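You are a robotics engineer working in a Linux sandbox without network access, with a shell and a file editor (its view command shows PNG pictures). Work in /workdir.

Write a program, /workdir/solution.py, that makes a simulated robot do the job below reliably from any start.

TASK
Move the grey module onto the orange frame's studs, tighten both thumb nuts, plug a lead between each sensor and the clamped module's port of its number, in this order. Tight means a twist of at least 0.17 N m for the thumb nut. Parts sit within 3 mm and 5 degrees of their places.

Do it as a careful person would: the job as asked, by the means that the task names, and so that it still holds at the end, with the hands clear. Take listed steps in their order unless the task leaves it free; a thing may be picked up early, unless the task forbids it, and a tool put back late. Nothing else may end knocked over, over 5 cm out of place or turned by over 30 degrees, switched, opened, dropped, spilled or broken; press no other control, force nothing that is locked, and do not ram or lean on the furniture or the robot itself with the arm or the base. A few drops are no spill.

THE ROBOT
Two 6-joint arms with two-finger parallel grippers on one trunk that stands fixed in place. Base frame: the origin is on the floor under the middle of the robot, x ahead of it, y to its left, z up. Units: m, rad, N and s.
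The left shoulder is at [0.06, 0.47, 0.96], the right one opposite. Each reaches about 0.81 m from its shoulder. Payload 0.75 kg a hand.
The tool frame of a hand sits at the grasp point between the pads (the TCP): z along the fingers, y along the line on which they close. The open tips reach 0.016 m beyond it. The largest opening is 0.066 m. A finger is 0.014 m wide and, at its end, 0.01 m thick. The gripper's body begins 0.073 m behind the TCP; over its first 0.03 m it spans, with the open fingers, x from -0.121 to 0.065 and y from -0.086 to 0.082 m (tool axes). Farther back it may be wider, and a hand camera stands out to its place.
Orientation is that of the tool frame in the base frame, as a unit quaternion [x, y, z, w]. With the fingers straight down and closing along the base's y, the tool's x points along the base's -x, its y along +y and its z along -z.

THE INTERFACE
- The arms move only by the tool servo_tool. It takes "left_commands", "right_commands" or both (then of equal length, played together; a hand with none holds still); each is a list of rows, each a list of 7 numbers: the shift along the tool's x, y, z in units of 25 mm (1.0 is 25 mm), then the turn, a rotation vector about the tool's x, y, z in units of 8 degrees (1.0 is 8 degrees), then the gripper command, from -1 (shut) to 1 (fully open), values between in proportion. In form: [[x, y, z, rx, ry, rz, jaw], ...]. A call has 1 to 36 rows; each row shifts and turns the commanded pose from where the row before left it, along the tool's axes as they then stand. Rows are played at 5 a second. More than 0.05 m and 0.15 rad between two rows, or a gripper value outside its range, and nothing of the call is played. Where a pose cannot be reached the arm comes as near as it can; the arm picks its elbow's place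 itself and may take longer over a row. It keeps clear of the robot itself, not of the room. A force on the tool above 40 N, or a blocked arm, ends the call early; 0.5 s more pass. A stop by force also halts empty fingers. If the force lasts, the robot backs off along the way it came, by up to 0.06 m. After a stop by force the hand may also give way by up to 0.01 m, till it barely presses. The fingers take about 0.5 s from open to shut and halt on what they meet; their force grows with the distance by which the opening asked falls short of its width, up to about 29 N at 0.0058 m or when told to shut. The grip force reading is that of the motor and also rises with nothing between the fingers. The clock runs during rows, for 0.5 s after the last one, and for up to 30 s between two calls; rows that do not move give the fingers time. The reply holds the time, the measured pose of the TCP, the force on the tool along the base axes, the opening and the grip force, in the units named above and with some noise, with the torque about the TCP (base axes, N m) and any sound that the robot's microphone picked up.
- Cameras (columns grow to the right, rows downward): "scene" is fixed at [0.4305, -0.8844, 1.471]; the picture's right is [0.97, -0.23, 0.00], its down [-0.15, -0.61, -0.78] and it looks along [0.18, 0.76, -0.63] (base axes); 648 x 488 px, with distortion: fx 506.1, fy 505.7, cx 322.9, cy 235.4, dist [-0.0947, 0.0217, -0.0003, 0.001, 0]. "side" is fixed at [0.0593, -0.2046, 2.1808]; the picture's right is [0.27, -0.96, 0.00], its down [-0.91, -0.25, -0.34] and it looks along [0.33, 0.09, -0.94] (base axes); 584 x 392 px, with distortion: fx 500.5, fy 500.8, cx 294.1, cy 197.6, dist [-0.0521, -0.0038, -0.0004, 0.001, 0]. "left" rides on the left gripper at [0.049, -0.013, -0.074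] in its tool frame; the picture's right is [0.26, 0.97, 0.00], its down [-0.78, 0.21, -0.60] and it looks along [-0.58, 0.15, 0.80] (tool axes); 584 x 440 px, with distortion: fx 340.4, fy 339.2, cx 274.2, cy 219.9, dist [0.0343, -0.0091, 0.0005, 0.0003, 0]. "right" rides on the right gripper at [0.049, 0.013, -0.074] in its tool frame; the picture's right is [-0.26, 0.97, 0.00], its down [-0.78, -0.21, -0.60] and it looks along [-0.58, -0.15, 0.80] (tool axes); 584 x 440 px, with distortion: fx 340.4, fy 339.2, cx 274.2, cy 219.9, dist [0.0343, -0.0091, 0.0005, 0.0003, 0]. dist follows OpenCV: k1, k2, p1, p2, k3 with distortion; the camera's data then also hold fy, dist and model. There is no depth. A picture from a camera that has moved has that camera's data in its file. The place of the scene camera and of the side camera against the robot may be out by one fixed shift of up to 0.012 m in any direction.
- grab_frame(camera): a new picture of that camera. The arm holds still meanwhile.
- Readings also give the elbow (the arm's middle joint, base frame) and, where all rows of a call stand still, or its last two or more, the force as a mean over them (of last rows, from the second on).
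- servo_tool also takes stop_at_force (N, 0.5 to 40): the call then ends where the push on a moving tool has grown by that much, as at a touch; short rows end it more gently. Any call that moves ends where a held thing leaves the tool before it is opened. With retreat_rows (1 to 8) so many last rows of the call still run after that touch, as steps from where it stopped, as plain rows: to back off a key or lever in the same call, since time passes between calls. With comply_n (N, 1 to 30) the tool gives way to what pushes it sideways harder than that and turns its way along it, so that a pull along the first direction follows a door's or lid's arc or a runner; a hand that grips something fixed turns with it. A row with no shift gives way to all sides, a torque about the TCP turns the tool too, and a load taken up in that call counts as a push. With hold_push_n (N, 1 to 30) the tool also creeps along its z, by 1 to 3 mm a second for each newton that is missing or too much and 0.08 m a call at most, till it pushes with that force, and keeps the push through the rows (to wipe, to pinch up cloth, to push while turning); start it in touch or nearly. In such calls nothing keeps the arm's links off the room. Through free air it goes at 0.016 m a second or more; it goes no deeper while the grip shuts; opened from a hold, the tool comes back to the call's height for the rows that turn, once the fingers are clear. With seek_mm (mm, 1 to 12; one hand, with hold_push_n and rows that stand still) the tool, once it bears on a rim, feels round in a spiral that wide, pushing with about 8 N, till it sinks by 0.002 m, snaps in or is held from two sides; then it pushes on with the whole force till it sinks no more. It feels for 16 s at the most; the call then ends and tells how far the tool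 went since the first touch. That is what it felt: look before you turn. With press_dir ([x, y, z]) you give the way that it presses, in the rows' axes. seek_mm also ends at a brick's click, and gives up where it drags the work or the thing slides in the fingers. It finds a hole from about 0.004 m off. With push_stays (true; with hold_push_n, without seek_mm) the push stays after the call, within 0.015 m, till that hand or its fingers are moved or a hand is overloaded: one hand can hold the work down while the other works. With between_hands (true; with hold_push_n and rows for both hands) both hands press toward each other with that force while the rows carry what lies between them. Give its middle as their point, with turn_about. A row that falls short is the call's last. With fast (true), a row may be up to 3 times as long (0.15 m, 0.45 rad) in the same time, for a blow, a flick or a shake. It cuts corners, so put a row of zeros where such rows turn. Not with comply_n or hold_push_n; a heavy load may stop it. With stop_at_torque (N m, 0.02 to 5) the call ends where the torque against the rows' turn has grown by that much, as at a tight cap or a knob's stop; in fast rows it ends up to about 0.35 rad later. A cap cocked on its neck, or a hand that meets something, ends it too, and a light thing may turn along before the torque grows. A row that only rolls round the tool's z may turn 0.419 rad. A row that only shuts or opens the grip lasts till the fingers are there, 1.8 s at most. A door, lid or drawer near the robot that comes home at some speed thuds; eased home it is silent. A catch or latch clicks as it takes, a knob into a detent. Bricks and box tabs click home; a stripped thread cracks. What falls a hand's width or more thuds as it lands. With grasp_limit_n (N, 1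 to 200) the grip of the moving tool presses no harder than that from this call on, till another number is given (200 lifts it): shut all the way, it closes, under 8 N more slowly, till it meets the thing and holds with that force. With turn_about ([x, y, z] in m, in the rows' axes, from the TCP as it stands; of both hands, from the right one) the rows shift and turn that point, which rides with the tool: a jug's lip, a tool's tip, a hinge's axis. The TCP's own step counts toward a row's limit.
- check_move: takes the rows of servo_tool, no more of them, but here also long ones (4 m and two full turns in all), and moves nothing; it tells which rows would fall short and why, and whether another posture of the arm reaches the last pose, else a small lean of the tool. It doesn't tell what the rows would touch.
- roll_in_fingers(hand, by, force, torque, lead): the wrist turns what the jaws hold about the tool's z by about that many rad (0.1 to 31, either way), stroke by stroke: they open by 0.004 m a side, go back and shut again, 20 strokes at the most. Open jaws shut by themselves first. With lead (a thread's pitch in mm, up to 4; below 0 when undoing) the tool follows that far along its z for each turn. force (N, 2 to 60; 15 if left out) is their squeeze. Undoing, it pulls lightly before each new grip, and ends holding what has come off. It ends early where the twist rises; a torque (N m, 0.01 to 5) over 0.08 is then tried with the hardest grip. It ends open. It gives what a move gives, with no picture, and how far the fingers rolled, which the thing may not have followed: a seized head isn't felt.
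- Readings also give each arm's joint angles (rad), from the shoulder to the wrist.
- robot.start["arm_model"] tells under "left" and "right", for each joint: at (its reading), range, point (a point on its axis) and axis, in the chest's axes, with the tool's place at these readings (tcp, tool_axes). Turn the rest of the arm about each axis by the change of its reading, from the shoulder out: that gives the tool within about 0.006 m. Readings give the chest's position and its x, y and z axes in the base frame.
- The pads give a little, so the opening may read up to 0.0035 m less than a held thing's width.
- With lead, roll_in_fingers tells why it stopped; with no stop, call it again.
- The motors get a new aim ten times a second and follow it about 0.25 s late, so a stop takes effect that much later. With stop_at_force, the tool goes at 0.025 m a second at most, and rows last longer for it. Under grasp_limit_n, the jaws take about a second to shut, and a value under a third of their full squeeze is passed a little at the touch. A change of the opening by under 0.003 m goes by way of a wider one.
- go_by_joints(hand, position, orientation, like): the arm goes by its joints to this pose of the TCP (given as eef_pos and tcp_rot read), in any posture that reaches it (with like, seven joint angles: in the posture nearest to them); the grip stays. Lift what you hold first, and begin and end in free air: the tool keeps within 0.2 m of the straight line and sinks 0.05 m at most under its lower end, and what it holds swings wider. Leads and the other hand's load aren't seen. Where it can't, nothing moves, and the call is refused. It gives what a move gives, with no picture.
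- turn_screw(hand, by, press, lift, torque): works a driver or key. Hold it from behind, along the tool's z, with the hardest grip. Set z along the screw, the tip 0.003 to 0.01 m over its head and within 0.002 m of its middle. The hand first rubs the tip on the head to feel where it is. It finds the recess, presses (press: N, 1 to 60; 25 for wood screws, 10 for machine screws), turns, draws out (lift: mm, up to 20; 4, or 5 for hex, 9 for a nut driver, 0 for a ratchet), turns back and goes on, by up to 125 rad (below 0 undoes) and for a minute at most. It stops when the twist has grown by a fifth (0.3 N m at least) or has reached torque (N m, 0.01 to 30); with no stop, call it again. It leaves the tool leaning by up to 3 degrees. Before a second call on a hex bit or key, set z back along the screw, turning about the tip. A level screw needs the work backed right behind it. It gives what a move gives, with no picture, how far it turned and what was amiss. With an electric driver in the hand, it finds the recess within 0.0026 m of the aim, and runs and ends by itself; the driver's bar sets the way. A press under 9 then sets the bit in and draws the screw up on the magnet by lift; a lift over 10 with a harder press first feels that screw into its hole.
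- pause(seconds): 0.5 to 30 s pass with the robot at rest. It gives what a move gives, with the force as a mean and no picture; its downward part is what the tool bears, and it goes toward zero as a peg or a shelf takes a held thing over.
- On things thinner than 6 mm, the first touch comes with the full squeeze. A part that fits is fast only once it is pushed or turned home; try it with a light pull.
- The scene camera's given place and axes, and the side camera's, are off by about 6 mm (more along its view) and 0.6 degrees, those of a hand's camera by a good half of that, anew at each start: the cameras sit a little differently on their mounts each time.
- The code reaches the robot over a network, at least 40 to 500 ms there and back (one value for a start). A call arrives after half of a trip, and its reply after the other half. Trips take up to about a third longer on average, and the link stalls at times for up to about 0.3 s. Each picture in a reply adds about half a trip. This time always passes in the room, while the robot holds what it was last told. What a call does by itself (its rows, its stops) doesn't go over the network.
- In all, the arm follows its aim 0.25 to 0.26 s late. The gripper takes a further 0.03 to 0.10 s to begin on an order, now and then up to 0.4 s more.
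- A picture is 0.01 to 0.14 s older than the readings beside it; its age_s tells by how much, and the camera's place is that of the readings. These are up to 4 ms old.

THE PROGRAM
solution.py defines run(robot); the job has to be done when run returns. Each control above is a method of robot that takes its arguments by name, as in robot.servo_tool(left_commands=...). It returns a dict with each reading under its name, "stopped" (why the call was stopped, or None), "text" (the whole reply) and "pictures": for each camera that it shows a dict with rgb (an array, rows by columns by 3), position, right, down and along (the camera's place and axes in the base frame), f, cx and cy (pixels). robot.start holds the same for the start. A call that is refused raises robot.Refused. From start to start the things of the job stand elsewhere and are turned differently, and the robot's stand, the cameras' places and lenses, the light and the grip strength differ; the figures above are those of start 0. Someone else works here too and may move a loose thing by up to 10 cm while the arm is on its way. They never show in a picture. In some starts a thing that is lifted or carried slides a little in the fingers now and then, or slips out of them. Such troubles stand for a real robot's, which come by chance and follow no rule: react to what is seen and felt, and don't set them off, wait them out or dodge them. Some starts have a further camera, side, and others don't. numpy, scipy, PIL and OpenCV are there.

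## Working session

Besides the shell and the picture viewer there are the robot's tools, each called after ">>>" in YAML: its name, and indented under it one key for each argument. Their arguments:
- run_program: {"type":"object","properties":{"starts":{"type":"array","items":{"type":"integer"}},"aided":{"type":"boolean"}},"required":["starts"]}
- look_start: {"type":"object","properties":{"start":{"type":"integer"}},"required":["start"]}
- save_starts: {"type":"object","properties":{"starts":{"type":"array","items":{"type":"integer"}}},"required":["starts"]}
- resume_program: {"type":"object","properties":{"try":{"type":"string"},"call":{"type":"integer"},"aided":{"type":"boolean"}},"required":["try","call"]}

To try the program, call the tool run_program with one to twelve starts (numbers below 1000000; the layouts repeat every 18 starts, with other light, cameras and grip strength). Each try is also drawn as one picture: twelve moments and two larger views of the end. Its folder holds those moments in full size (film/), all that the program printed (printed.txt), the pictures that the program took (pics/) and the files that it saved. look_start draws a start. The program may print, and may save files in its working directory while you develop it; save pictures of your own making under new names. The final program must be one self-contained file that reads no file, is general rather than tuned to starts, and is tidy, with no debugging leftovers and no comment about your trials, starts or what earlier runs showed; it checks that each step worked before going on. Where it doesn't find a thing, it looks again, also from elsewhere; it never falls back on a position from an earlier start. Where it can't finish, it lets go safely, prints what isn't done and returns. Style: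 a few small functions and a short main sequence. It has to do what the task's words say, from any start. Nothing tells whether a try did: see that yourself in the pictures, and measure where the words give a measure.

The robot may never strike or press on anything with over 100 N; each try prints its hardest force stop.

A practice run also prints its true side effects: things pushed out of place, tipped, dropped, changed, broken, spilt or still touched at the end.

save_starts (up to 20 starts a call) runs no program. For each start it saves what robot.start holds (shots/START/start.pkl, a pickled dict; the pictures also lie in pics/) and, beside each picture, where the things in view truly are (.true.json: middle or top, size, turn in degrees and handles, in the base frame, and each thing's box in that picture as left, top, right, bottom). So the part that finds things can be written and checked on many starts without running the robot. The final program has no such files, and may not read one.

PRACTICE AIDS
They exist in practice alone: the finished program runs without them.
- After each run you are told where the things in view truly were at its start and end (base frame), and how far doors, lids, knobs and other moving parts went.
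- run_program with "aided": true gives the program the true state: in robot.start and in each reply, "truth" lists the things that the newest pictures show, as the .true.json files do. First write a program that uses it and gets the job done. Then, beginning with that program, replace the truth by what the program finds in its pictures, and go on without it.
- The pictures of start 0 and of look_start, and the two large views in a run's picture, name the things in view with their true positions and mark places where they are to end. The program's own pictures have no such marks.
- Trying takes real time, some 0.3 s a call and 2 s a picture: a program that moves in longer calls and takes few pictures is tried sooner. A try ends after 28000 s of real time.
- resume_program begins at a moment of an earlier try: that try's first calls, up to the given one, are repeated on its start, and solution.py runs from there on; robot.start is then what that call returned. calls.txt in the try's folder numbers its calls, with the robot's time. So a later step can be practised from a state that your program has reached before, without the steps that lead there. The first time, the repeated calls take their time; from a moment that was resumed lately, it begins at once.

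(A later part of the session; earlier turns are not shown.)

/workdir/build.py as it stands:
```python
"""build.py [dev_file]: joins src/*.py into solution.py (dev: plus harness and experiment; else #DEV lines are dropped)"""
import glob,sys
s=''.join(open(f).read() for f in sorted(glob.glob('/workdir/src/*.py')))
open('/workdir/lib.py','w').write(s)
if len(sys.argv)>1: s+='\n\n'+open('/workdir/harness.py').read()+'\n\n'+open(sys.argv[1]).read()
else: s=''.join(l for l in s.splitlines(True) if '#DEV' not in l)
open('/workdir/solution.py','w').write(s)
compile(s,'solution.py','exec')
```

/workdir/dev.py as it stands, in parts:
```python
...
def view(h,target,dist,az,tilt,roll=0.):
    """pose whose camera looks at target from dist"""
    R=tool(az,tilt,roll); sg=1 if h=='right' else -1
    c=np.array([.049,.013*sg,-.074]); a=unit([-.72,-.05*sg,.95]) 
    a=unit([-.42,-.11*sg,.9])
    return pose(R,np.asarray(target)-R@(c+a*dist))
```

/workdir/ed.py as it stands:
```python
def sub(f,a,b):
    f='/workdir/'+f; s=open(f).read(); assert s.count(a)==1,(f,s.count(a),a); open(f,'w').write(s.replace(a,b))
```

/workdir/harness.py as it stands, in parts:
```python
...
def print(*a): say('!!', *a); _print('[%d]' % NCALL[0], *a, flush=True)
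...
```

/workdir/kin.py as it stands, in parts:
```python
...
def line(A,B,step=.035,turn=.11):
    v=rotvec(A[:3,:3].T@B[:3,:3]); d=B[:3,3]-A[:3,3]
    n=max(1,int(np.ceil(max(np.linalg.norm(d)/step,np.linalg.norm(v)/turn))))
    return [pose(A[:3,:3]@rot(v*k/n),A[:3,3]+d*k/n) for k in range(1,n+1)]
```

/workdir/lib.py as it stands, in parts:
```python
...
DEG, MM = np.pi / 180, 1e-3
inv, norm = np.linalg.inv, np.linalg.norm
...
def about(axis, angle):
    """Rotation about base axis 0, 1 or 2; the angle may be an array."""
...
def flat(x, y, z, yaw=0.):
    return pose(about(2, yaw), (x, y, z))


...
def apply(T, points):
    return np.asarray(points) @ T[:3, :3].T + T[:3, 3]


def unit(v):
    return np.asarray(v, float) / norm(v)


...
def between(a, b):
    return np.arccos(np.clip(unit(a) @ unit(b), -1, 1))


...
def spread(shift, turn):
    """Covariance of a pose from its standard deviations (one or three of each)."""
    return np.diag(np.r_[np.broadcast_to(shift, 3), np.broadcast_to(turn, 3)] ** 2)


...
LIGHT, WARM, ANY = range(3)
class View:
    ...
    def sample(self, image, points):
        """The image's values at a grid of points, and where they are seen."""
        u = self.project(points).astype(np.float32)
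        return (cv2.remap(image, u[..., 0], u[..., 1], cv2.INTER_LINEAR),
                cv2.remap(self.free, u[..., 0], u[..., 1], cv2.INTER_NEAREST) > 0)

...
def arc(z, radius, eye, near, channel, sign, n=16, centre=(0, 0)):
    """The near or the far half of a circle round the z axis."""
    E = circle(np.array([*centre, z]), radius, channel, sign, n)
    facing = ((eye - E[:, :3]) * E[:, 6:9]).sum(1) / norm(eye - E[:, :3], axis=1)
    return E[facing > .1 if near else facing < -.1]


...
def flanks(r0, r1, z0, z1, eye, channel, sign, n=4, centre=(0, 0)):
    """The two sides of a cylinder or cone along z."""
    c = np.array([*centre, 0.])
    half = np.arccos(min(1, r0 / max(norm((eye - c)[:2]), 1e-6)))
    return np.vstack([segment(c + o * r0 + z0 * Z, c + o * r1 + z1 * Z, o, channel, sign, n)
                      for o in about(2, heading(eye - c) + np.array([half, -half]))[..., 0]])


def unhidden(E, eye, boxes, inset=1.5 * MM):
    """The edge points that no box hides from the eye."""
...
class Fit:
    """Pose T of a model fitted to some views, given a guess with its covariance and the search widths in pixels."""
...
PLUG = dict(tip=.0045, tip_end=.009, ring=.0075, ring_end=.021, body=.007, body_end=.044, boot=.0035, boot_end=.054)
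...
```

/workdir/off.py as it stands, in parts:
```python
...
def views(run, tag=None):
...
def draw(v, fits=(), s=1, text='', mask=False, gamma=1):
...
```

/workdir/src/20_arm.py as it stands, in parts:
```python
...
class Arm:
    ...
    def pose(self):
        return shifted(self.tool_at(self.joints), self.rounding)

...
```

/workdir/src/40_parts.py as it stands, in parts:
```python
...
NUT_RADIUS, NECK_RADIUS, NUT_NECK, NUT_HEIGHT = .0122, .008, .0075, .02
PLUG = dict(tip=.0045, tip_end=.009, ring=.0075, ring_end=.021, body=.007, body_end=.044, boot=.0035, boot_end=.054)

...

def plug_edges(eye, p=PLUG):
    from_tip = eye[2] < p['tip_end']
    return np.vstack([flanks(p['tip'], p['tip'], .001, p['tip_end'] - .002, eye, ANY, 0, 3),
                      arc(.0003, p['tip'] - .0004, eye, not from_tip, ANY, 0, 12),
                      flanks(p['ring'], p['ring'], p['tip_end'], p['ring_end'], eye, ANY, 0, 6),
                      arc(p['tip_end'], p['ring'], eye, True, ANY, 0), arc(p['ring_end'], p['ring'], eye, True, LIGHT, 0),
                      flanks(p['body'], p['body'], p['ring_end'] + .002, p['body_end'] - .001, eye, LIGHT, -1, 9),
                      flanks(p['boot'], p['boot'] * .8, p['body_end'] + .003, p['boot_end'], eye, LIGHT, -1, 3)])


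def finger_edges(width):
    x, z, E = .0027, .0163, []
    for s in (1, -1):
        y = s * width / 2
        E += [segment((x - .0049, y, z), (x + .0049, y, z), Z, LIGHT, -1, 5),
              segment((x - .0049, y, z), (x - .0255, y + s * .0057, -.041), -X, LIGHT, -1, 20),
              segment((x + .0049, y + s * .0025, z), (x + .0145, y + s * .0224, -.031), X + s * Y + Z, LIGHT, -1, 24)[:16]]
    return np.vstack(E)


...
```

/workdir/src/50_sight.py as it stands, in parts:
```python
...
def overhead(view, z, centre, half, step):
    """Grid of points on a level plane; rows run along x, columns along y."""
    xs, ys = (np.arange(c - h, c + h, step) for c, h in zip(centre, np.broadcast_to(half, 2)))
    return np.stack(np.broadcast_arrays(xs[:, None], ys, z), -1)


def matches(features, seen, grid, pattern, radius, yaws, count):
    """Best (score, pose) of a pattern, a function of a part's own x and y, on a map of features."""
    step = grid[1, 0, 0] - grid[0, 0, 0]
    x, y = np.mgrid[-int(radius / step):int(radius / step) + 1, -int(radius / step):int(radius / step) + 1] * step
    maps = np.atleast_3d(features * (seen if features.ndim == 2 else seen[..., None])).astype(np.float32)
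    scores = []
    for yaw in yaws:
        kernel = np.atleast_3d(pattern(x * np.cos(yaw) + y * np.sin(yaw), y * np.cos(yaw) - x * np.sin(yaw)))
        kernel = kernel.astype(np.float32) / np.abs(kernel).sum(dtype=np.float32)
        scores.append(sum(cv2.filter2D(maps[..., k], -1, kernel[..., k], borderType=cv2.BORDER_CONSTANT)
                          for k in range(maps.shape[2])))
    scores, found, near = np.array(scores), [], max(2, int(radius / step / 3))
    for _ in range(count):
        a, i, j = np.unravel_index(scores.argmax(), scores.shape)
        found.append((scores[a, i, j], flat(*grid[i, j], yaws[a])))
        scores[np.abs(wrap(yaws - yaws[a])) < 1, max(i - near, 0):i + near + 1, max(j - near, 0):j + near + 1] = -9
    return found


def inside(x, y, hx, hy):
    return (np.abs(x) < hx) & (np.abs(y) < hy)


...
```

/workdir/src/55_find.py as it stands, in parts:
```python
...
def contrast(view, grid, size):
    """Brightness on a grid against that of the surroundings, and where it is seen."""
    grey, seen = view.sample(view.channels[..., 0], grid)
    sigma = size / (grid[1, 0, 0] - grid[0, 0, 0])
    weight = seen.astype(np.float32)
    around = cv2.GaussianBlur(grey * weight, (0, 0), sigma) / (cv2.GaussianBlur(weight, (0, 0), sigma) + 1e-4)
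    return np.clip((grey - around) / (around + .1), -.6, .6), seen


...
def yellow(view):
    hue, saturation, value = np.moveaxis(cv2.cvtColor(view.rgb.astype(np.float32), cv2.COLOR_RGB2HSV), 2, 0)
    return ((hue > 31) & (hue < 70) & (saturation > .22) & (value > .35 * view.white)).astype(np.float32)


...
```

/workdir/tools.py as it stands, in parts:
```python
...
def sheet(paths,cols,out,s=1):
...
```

View /workdir/v/a.png

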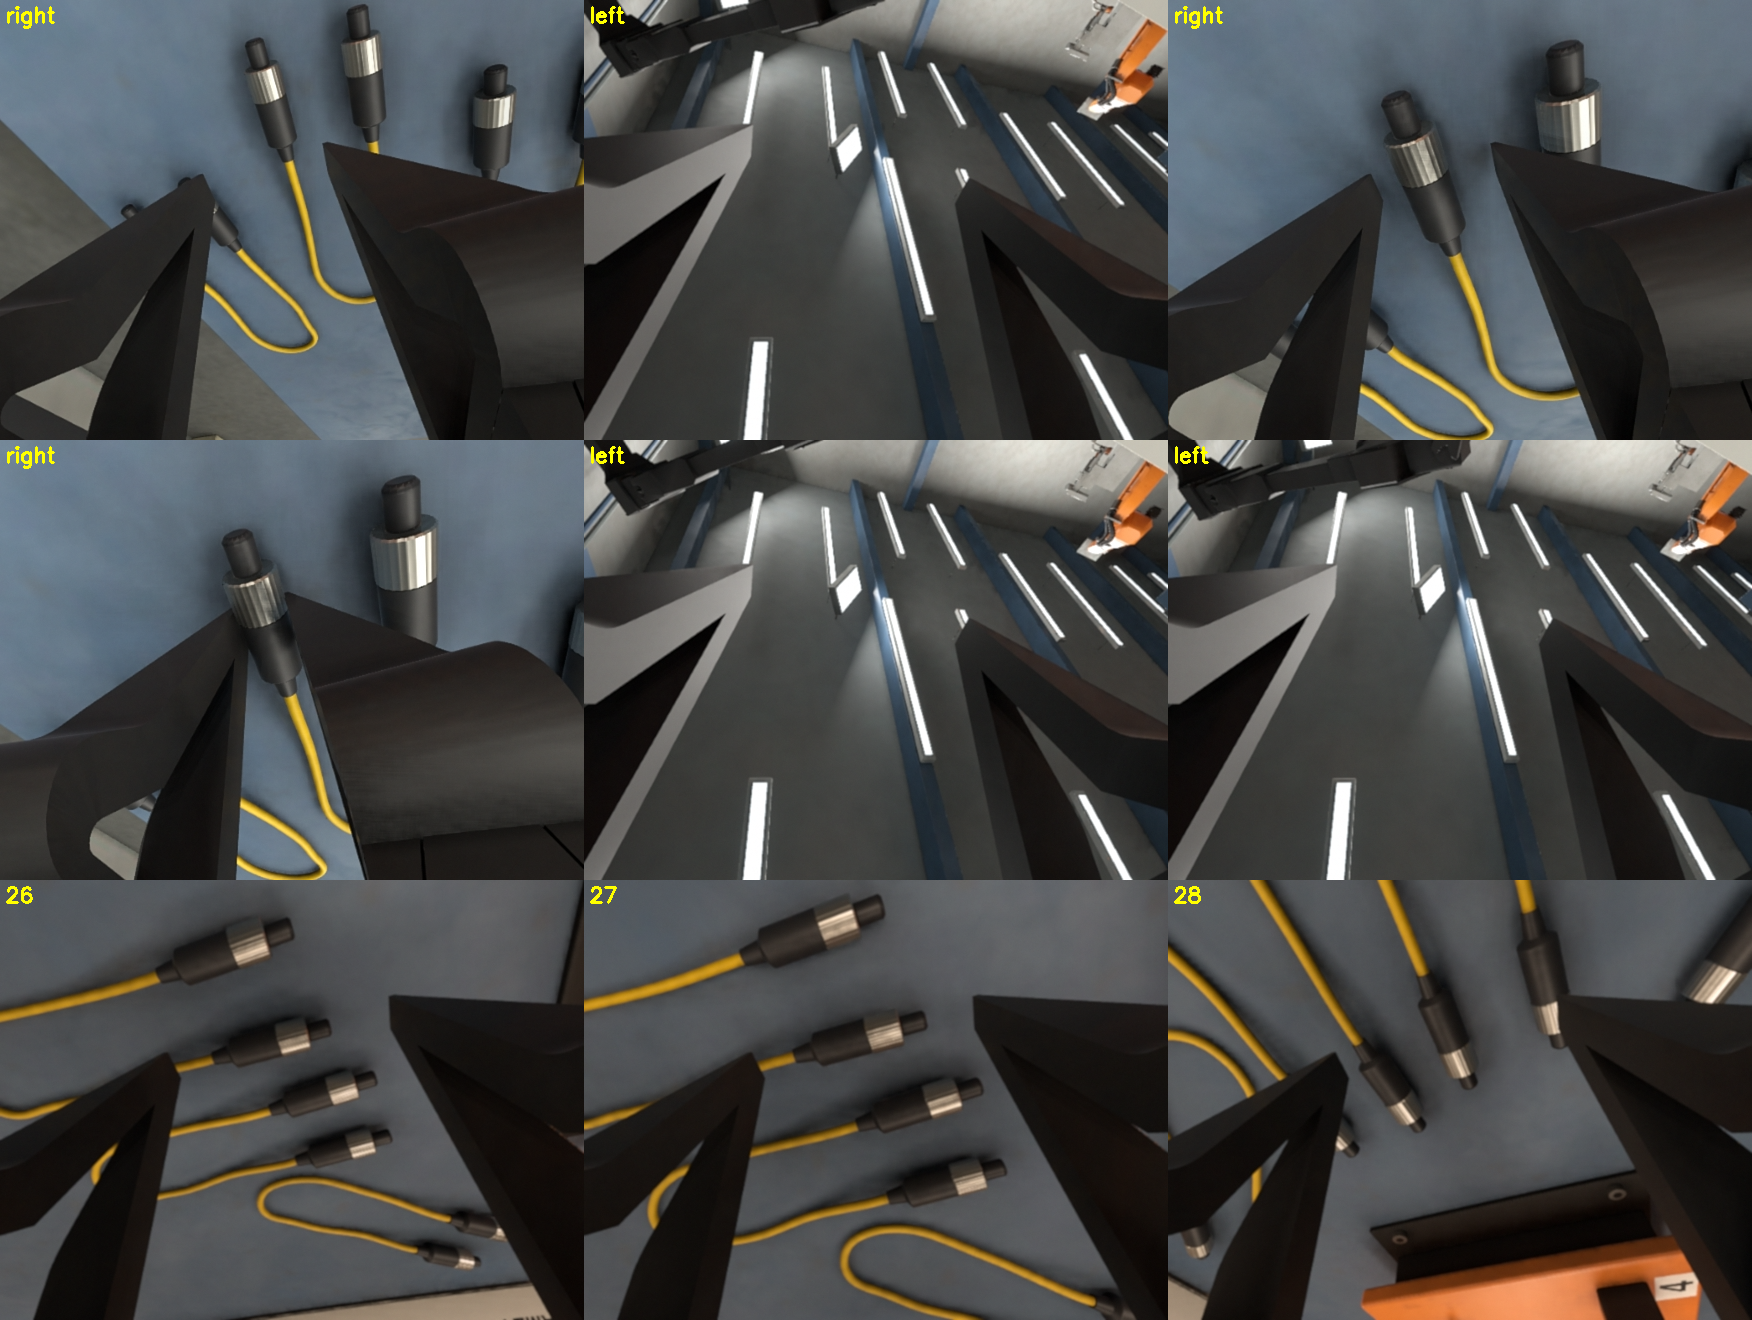

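```bash
cd /workdir && cat >> src/55_find.py <<'E'


def plug_pattern(x, y):
    """A plug seen from the side, from the end of its boot; the layers are brightness and yellowness."""
    body, ring, tip = inside(x - .021, y, .0105, .006), inside(x - .039, y, .005, .006), inside(x - .05, y, .004, .0035)
    beside = inside(x - .03, np.abs(y) - .0115, .026, .002)
    cable = inside(x + .009, y, .008, .0025)
    return np.dstack([.6 * beside + 1.2 * ring - body - tip, 4. * cable - .5 * inside(x - .018, y, .016, .006)])


def find_plugs(view, plane, half, yaws, covariance, count=10):
    """Fits of the plugs whose axes lie in a plane (z = 0 of that pose) near its origin, the best first."""
    grid = overhead(view, 0, (0, 0), half, .0015)
    light, seen = contrast(view, apply(plane, grid), .012 / .0015)
    features = np.dstack([light, view.sample(yellow(view), apply(plane, grid))[0]])
    fits = []
    for score, T in matches(features, seen, grid, plug_pattern, .06, yaws, count, .015):
        guess = plane @ T @ pose(about(1, -np.pi / 2), PLUG['boot_end'] * X)
        fit = Fit([view], plug_edges, guess, covariance, (8, 6, 4, 3))
        fit.score = score
        fits.append(fit)
    return fits
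E
python3 - <<'E'
from ed import sub
sub('src/55_find.py','''    sigma = size / (grid[1, 0, 0] - grid[0, 0, 0])
''','''    sigma = size / norm(grid[1, 0] - grid[0, 0])
''')
sub('src/55_find.py',".012 / .0015)",".012)")
sub('src/50_sight.py',"def matches(features, seen, grid, pattern, radius, yaws, count):","def matches(features, seen, grid, pattern, radius, yaws, count, apart=None):")
sub('src/50_sight.py',"max(2, int(radius / step / 3))","max(2, int((apart or radius / 3) / step))")
E
cat > t19.py <<'E'
from off import *; import time
ims=[]
for r in ['026_start0','026_start2','026_start3','026_start8']:
    for v in views(r,'table')[:4]:
        F=v.e['frame']; c=v.T[:3,3]+v.T[:3,2]*(.747-v.T[2,3])/v.T[2,2]; t0=time.time()
        fits=find_plugs(v,flat(c[0],c[1],F[2,3]-.042+.007),.25,np.arange(0,360,10)*DEG,spread([.004,.004,.001],[.03,.03,.15]))
        P=[np.array(t['centre']) for t in v.e['truth'] if t['name']=='lead plug']
        print(r,'%.1fs'%(time.time()-t0),' '.join('%.2f/%d/%.2f%s'%(f.score,f.support,f.share,'*' if min([norm(apply(f.T,.027*Z)-p) for p in P]+[1])<.016 else ' ') for f in fits))
        ims.append(draw(v,[(plug_edges,f.T) for f in fits if f.score>.2]))
sheet(ims[:9],3,'v/a.png')
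E
python3 t19.py
```

```text
026_start0 0.7s 0.37/57/0.94* 0.32/20/0.45  0.27/2/0.44  0.27/16/0.27  0.27/19/0.31  0.26/1/0.07  0.26/11/0.19  0.26/2/0.04  0.26/19/0.31  0.25/1/0.08 
026_start0 0.8s 0.36/54/0.90* 0.35/12/0.66  0.35/57/0.90* 0.34/26/0.69  0.32/11/0.32  0.31/6/0.10  0.28/8/0.14  0.28/0/0.11  0.27/0/0.00  0.27/13/0.22 
026_start0 0.7s 0.32/11/0.18  0.30/11/0.19  0.29/6/0.11  0.29/10/0.17  0.29/8/0.13  0.28/3/0.07  0.28/3/0.05  0.28/16/0.26  0.27/14/0.27  0.27/0/0.01 
026_start0 0.7s 0.36/29/0.46* 0.35/51/0.80* 0.27/14/0.24  0.26/2/1.00  0.26/0/0.18  0.26/10/0.37  0.24/3/0.17  0.24/15/0.24  0.23/14/0.25  0.23/6/0.38 
026_start2 0.7s 0.36/37/0.86* 0.35/30/0.49  0.35/49/0.80* 0.35/23/0.38  0.35/54/0.89* 0.34/57/0.90* 0.31/21/0.92* 0.28/20/0.33  0.28/9/0.15  0.28/24/0.40 
026_start2 0.7s 0.35/30/0.63  0.35/29/0.48* 0.33/26/0.87* 0.28/0/0.00  0.28/0/0.00  0.28/2/1.00  0.27/0/0.00  0.27/6/0.11  0.27/0/0.00  0.27/1/0.02 
026_start2 0.7s 0.36/35/0.56* 0.34/49/0.92* 0.32/37/0.62* 0.27/1/0.53  0.27/0/0.00  0.26/0/0.00  0.26/14/0.24  0.26/0/0.35  0.24/1/0.15  0.24/1/0.22 
026_start2 0.7s 0.36/45/0.70* 0.36/45/0.75* 0.27/1/0.02  0.27/3/0.05  0.26/11/0.19  0.26/18/0.29  0.26/26/0.41  0.26/3/0.05  0.25/3/0.06  0.25/24/0.39 
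026_start3 0.7s 0.38/51/0.81* 0.26/2/0.40  0.26/34/0.54* 0.25/14/0.22  0.24/18/0.29  0.23/2/0.04  0.23/6/0.11  0.22/0/0.00  0.21/8/0.13  0.21/2/0.18 
026_start3 1.1s 0.38/50/0.79* 0.31/25/0.61* 0.28/1/0.21  0.28/1/0.02  0.27/1/0.02  0.27/4/0.11  0.27/0/0.00* 0.27/1/1.00  0.27/3/0.33  0.27/2/0.04 
026_start3 1.1s 0.32/10/0.17  0.30/3/0.06  0.29/11/0.17  0.28/4/0.07  0.28/4/0.07  0.27/9/0.15  0.27/1/0.06  0.26/15/0.24  0.25/7/0.12  0.24/5/0.13 
026_start3 0.7s 0.33/40/0.65* 0.26/5/0.52  0.23/15/0.25  0.22/19/0.30  0.19/2/0.41  0.18/4/0.07  0.16/19/0.32* 0.16/3/0.06  0.15/1/0.10  0.13/17/0.28 
026_start8 0.7s 0.38/52/0.86* 0.35/50/0.81* 0.30/16/0.76* 0.29/11/0.69* 0.27/0/0.00  0.26/11/0.18  0.26/15/0.39  0.26/1/1.00  0.26/13/0.22  0.26/2/0.46 
026_start8 0.7s 0.40/55/0.91* 0.39/51/0.81* 0.33/19/0.32  0.30/7/0.58* 0.30/14/0.23  0.29/6/0.14  0.28/3/0.09  0.28/1/0.74  0.28/0/0.00  0.27/2/0.03 
026_start8 0.7s 0.16/18/0.52  0.15/10/0.18  0.15/15/0.25  0.15/13/0.30  0.14/16/0.38  0.14/23/0.38  0.14/15/0.25  0.14/21/0.33  0.13/25/0.41  0.13/20/0.50 
026_start8 0.7s 0.34/53/0.84* 0.32/53/0.87* 0.32/8/0.15  0.30/18/0.29  0.28/2/0.13  0.27/3/0.05  0.27/3/0.43  0.27/6/0.19  0.26/0/0.00  0.26/2/0.06 
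```

View /workdir/v/a.png

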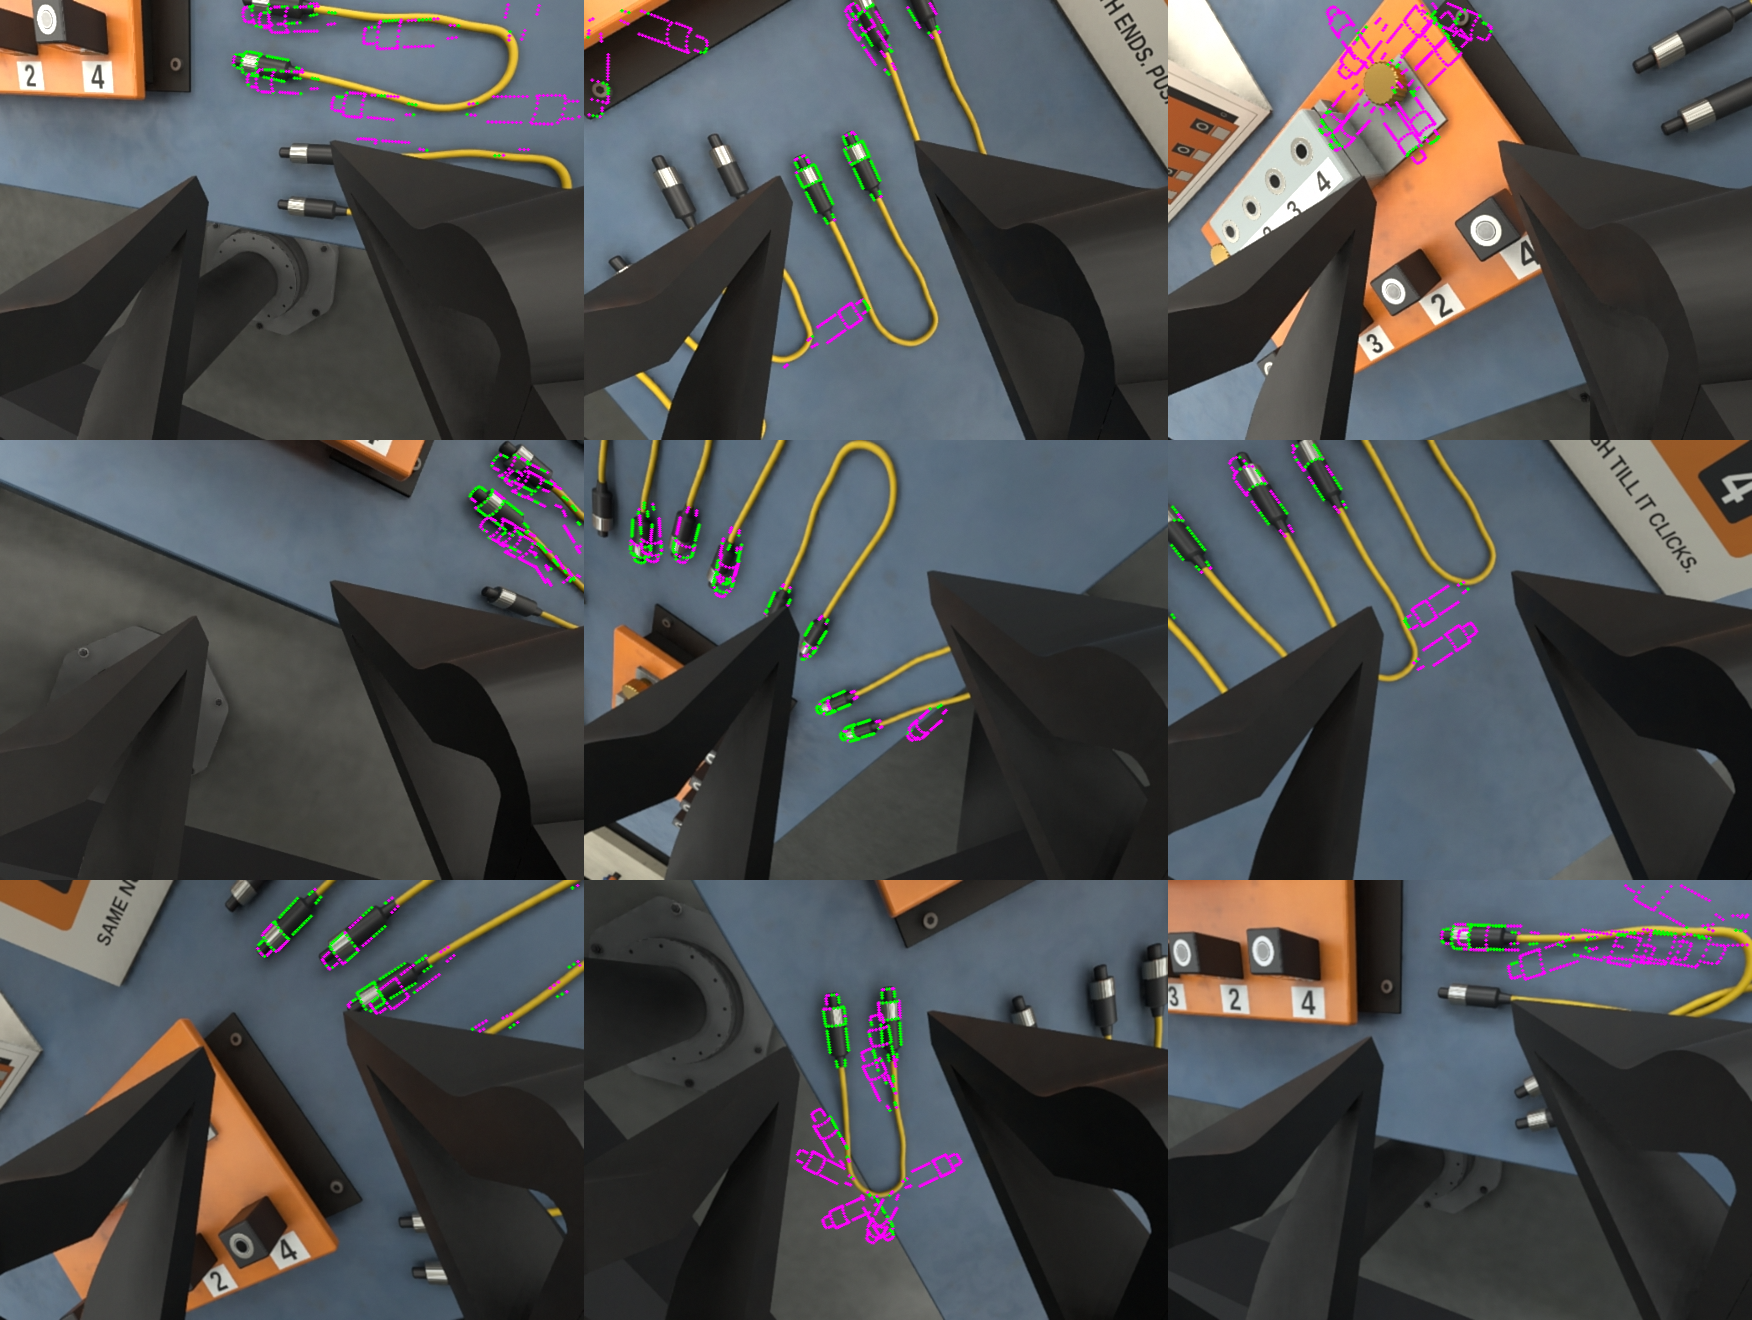

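```bash
cd /workdir && cat > t20.py <<'E'
from off import *
ims=[]
for r,k in [('026_start0',1),('026_start0',0),('026_start8',1),('026_start2',3),('026_start3',1),('026_start8',0)]:
    v=views(r,'table')[k]
    F=v.e['frame']; c=v.T[:3,3]+v.T[:3,2]*(.747-v.T[2,3])/v.T[2,2]
    fits=find_plugs(v,flat(c[0],c[1],F[2,3]-.042+.007),.25,np.arange(0,360,10)*DEG,spread([.004,.004,.001],[.03,.03,.15]))
    f=max(fits,key=lambda f:f.support); a=f.T[:3,2]; e=unit(v.T[:3,3]-f.T[:3,3]); s=unit(np.cross(a,e))
    zs=np.arange(-.008,.075,.0001); ys=np.arange(-.013,.013,.0001)
    g=f.T[:3,3]+zs[None,:,None]*a+ys[:,None,None]*s
    im=v.sample(v.rgb,g)[0][...,::-1]; im=(255*(im/255.)**.6).astype(np.uint8).copy()
    for z in range(0,61,5): cv2.line(im,(80+z*10,0),(80+z*10,25 if z%10==0 else 12),(0,255,255),1)
    for y in (-7.5,-7,-4.5,-2.5,2.5,4.5,7,7.5): cv2.line(im,(0,int(130+y*10)),(50,int(130+y*10)),(0,255,255),1)
    cv2.putText(im,'%.0f deg, %.0f mm'%(between(a,e)/DEG,norm(v.T[:3,3]-f.T[:3,3])*1000),(600,250),0,.6,(0,255,255),2)
    ims.append(im)
sheet(ims,2,'v/a.png')
E
python3 t20.py
```

```text
(no output)
```

View /workdir/v/a.png

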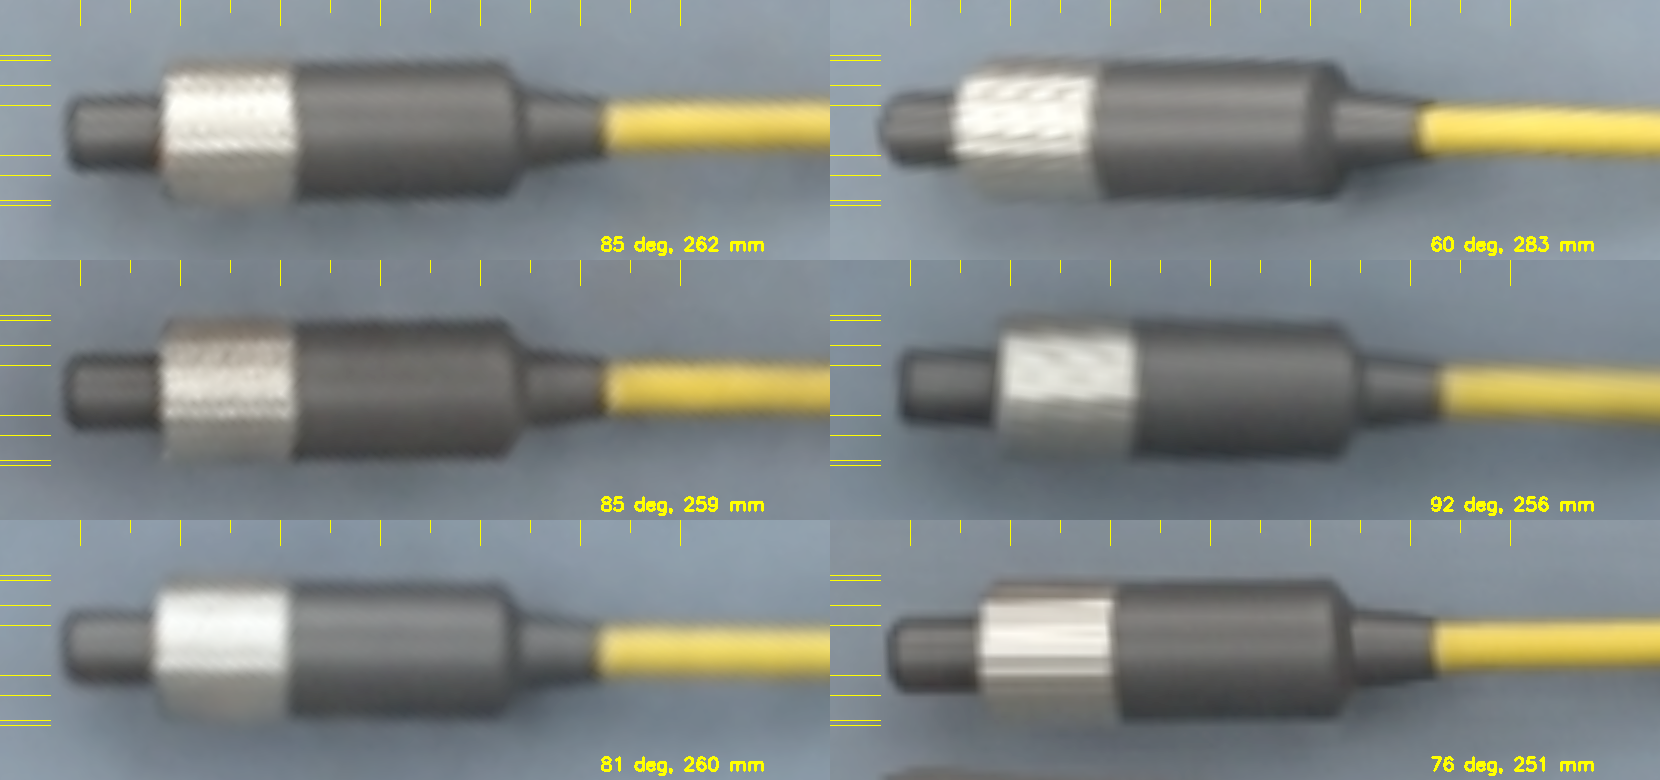

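```bash
cd /workdir && python3 - <<'E'
import re
s=open('src/40_parts.py').read()
a=s.index("def plug_edges"); b=s.index("def finger_edges")
s=s[:a]+'''def plug_edges(eye):
    def seam(z, radius, channel, sign, near=True, n=16):
        E = arc(z, radius, eye, near, channel, sign, n)
        E[:, 6:9] = Z
        return E

    from_tip = eye[2] < TIP
    E = np.vstack([flanks(.004, .004, .001, TIP - .001, eye, ANY, 0, 4), seam(.0003, .0035, ANY, 0, not from_tip, 12),
                   flanks(.0075, .0075, TIP, RING, eye, ANY, 0, 6), seam(TIP, .0074, LIGHT, -1), seam(RING, .0074, LIGHT, 1),
                   flanks(.007, .007, RING + .001, .044, eye, ANY, 0, 9), flanks(.007, .005, .0441, .046, eye, ANY, 0, 1),
                   flanks(.004, .003, .047, PLUG, eye, ANY, 0, 3), seam(PLUG, .0027, WARM, -1, n=12),
                   flanks(.0025, .0025, PLUG + .001, PLUG + .006, eye, WARM, 1, 3)])
    return unhidden(E, eye, [((-.0062, -.0062, TIP), (.0062, .0062, .045))], .0011)


'''+s[b:]
s=s.replace("PLUG = dict(tip=.0045, tip_end=.009, ring=.0075, ring_end=.021, body=.007, body_end=.044, boot=.0035, boot_end=.054)","TIP, RING, PLUG, PLUG_RADIUS, CABLE, CABLE_RADIUS = .01, .023, .054, .007, .27, .0025")
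open('src/40_parts.py','w').write(s)
s=open('src/55_find.py').read()
a=s.index("def plug_pattern")
s=s[:a]+'''def plug_pattern(x, y):
    """A plug seen from the side, from the end of its boot; the layers are brightness and yellowness."""
    body, ring, tip = inside(x - .019, y, .0105, .0055), inside(x - .0375, y, .0055, .0055), inside(x - .049, y, .004, .003)
    beside = inside(x - .019, np.abs(y) - .011, .011, .002) | inside(x - .052, np.abs(y) - .008, .005, .002)
    cable = inside(x + .007, y, .006, .0025)
    return np.dstack([.7 * beside + 1.4 * ring - body - tip, 3. * cable - 2. * inside(x - .011, y, .009, .004)])


def find_plugs(view, plane, half, yaws, covariance, count=10):
    """Fits of the plugs whose axes lie in a plane (z = 0 of that pose) near its origin, the best first."""
    grid = overhead(view, 0, (0, 0), half, .0015)
    light, seen = contrast(view, apply(plane, grid), .015)
    features = np.dstack([np.clip(3 * light, -1, 1), view.sample(yellow(view), apply(plane, grid))[0]])
    fits = []
    for score, T in matches(features, seen, grid, plug_pattern, .06, yaws, count, .015):
        guess = plane @ T @ pose(about(1, -np.pi / 2), PLUG * X)
        fit = Fit([view], plug_edges, guess, covariance, (6, 4, 3))
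        fit.score = score
        fits.append(fit)
    return fits
'''
open('src/55_find.py','w').write(s)
E
sed -i 's/if f.score>.2\]/if f.score>.25]/' t19.py; python3 t19.py
```

```text
026_start0 1.1s 0.40/69/0.91* 0.31/21/0.29  0.31/5/0.13  0.30/26/0.34  0.30/13/0.20  0.30/25/0.34  0.29/13/0.20  0.28/7/0.11  0.28/9/0.14  0.28/10/0.15 
026_start0 1.0s 0.43/71/0.94* 0.41/73/0.92* 0.33/13/0.38  0.32/49/0.97* 0.30/7/0.12  0.29/3/0.06  0.29/5/0.11  0.29/4/0.08  0.28/6/0.09  0.26/6/0.12 
026_start0 1.1s 0.37/16/0.24  0.36/18/0.29  0.31/13/0.19  0.31/19/0.28  0.29/22/0.39  0.29/11/0.20  0.28/27/0.38  0.28/15/0.22  0.28/23/0.34  0.28/16/0.23 
026_start0 1.0s 0.39/46/0.72* 0.38/53/0.77* 0.32/26/0.34  0.29/17/0.35  0.29/11/0.19  0.27/15/0.28  0.27/16/0.32* 0.27/13/0.21  0.27/17/0.23  0.27/14/0.20 
026_start2 0.7s 0.39/69/0.92* 0.38/61/0.88* 0.38/34/0.51* 0.36/57/0.76* 0.36/56/0.95* 0.34/49/0.72* 0.28/12/0.43  0.28/14/0.32* 0.26/14/0.19  0.26/8/0.13 
026_start2 0.7s 0.40/71/0.90* 0.40/54/0.95* 0.30/37/0.88* 0.23/5/0.12  0.21/6/0.10  0.21/6/0.10  0.21/24/0.32  0.20/24/0.32  0.20/6/0.10  0.20/6/0.08 
026_start2 0.7s 0.41/63/0.93* 0.40/71/0.91* 0.38/67/0.89* 0.31/19/0.38  0.30/15/0.21  0.30/18/0.28  0.29/24/0.32  0.28/9/0.16  0.28/27/0.40  0.28/12/0.18 
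026_start2 0.7s 0.39/65/0.86* 0.39/65/0.82* 0.31/12/0.21  0.31/6/0.11  0.29/33/0.72* 0.28/8/0.12  0.28/17/0.34* 0.27/11/0.30  0.26/12/0.19* 0.26/18/0.24 
026_start3 0.7s 0.34/66/0.83* 0.30/12/0.19  0.30/17/0.24  0.30/8/0.14  0.29/11/0.16  0.29/17/0.23  0.28/8/0.13  0.28/6/0.09  0.28/13/0.20  0.28/13/0.20 
026_start3 0.7s 0.34/62/0.78* 0.30/13/0.24  0.30/23/0.31  0.27/10/0.19  0.27/7/0.10  0.27/18/0.33  0.27/7/0.10  0.27/5/0.11  0.27/26/0.47* 0.26/7/0.10 
026_start3 0.7s 0.34/18/0.25  0.32/16/0.21  0.31/18/0.24  0.31/28/0.37  0.31/28/0.39  0.29/4/0.07  0.29/4/0.05  0.29/4/0.06  0.29/8/0.12  0.29/14/0.19 
026_start3 0.8s 0.37/43/0.58* 0.33/22/0.28  0.30/20/0.26  0.28/19/0.26* 0.28/15/0.25* 0.28/17/0.21  0.28/23/0.31  0.28/13/0.24  0.28/13/0.17  0.28/18/0.31*
026_start8 0.8s 0.40/69/0.92* 0.34/55/0.71* 0.31/15/0.31* 0.31/22/0.32  0.31/21/0.29  0.30/3/0.07  0.30/3/0.06  0.30/13/0.18  0.28/7/0.11  0.28/16/0.25 
026_start8 0.7s 0.46/10/0.20  0.43/68/0.86* 0.42/71/0.94* 0.41/14/0.23  0.36/19/0.28  0.34/7/0.13  0.33/6/0.11  0.33/19/0.25  0.33/16/0.21  0.32/9/0.20 
026_start8 0.8s 0.35/15/0.20  0.33/13/0.19  0.32/10/0.22  0.31/16/0.29  0.30/25/0.33  0.30/5/0.07  0.30/6/0.08  0.30/8/0.19  0.30/5/0.07  0.29/17/0.24 
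026_start8 0.7s 0.38/59/0.74* 0.35/11/0.16  0.35/25/0.37  0.35/69/0.90* 0.33/18/0.24  0.29/17/0.24  0.28/17/0.22  0.28/15/0.20  0.28/14/0.22  0.27/8/0.11 
```

```bash
cd /workdir && python3 - <<'E'
from ed import sub
sub('src/50_sight.py','''        kernel = kernel.astype(np.float32) / np.abs(kernel).sum(dtype=np.float32)
        scores.append(sum(cv2.filter2D(maps[..., k], -1, kernel[..., k], borderType=cv2.BORDER_CONSTANT)
                          for k in range(maps.shape[2])))''','''        kernel = (kernel / np.abs(kernel).sum((0, 1))).astype(np.float32)
        scores.append(np.min([cv2.filter2D(maps[..., k], -1, kernel[..., k], borderType=cv2.BORDER_CONSTANT)
                              for k in range(maps.shape[2])], 0))''')
sub('src/50_sight.py','''on a map of features."""''','''on a map of features.

    Where the map has several layers, the one that fits worst counts."""''')
sub('src/55_find.py',"3. * cable - 2. * inside(x - .011, y, .009, .004)","1. * cable - .2 * inside(x - .011, y, .009, .004)")
E
sed -i 's/if f.score>.25\]/if f.share>.55]/' t19.py; python3 t19.py
```

```text
026_start0 1.1s 0.44/69/0.91* 0.29/18/0.25  0.28/31/0.73* 0.21/16/0.20  0.21/22/0.33  0.20/14/0.19  0.20/19/0.24  0.19/10/0.17  0.18/14/0.22  0.18/22/0.33 
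026_start0 1.1s 0.49/71/0.93* 0.45/73/0.92* 0.33/7/0.13  0.32/23/0.73  0.30/48/0.94* 0.24/17/0.23  0.23/18/0.23  0.19/16/0.22* 0.19/10/0.14  0.19/12/0.16 
026_start0 1.2s 0.38/20/0.26  0.32/7/0.13  0.28/6/0.10  0.28/21/0.27  0.26/18/0.24  0.23/17/0.23  0.23/14/0.19  0.22/24/0.33  0.20/14/0.19  0.15/3/0.05 
026_start0 1.1s 0.40/27/0.40* 0.40/45/0.70* 0.34/7/0.20  0.31/16/0.34  0.25/16/0.26  0.23/15/0.20  0.22/2/0.05  0.21/10/0.31  0.21/2/0.04  0.18/32/0.43 
026_start2 1.1s 0.41/69/0.92* 0.41/46/0.68* 0.40/63/0.91* 0.39/58/0.77* 0.36/56/0.95* 0.34/48/0.71* 0.33/11/0.35  0.32/13/0.18  0.28/17/0.23  0.27/20/0.30*
026_start2 1.0s 0.46/71/0.90* 0.44/54/0.95* 0.25/37/0.88* 0.18/11/0.24* 0.17/15/0.20  0.15/12/0.16  0.15/8/0.13  0.15/15/0.19  0.15/22/0.29  0.14/18/0.24 
026_start2 1.0s 0.47/63/0.93* 0.45/71/0.92* 0.42/67/0.89* 0.17/8/0.12  0.17/15/0.20  0.16/4/0.08  0.14/2/0.04  0.14/19/0.33  0.14/4/0.07  0.13/14/0.20 
026_start2 1.2s 0.44/66/0.88* 0.43/65/0.82* 0.25/21/0.28  0.24/8/0.12  0.23/18/0.23  0.22/15/0.22  0.22/18/0.24  0.21/16/0.21  0.21/15/0.21  0.20/20/0.26 
026_start3 0.9s 0.34/67/0.84* 0.22/19/0.25  0.21/14/0.19  0.21/17/0.23  0.20/10/0.14  0.20/14/0.18  0.19/17/0.21  0.17/8/0.11  0.17/25/0.31  0.16/12/0.18 
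026_start3 0.8s 0.35/67/0.85* 0.31/17/0.24  0.26/49/0.91* 0.25/10/0.29* 0.23/14/0.22  0.22/10/0.15  0.21/16/0.21  0.20/15/0.21  0.20/15/0.22  0.19/17/0.23 
026_start3 0.8s 0.31/11/0.15  0.24/11/0.15  0.23/15/0.19  0.21/17/0.22  0.20/3/0.05  0.18/9/0.13  0.12/2/0.04  0.11/9/0.12  0.10/2/0.04  0.10/5/0.08 
026_start3 0.9s 0.46/42/0.57* 0.21/9/0.19  0.18/19/0.27* 0.15/10/0.13  0.15/14/0.18  0.15/10/0.14  0.15/12/0.19  0.12/14/0.25  0.10/8/0.22  0.09/20/0.26 
026_start8 0.8s 0.44/69/0.92* 0.35/62/0.80* 0.33/19/0.37* 0.26/22/0.67* 0.23/18/0.23  0.22/18/0.31  0.21/6/0.10  0.20/13/0.17  0.20/17/0.24  0.19/8/0.14 
026_start8 0.7s 0.54/7/0.14  0.49/71/0.94* 0.48/14/0.23  0.48/68/0.86* 0.36/7/0.11  0.35/7/0.13  0.22/10/0.15  0.21/14/0.36* 0.20/19/0.25  0.20/17/0.23 
026_start8 1.0s 0.07/17/0.25  0.07/31/0.48  0.06/11/0.21  0.06/29/0.43  0.06/27/0.37  0.06/23/0.63  0.05/11/0.16  0.05/24/0.33  0.05/7/0.11  0.05/19/0.29 
026_start8 1.1s 0.44/59/0.74* 0.37/69/0.90* 0.36/6/0.09  0.35/22/0.33  0.33/23/0.30  0.32/16/0.22  0.28/11/0.25  0.26/11/0.16  0.26/18/0.25  0.22/23/0.34 
```

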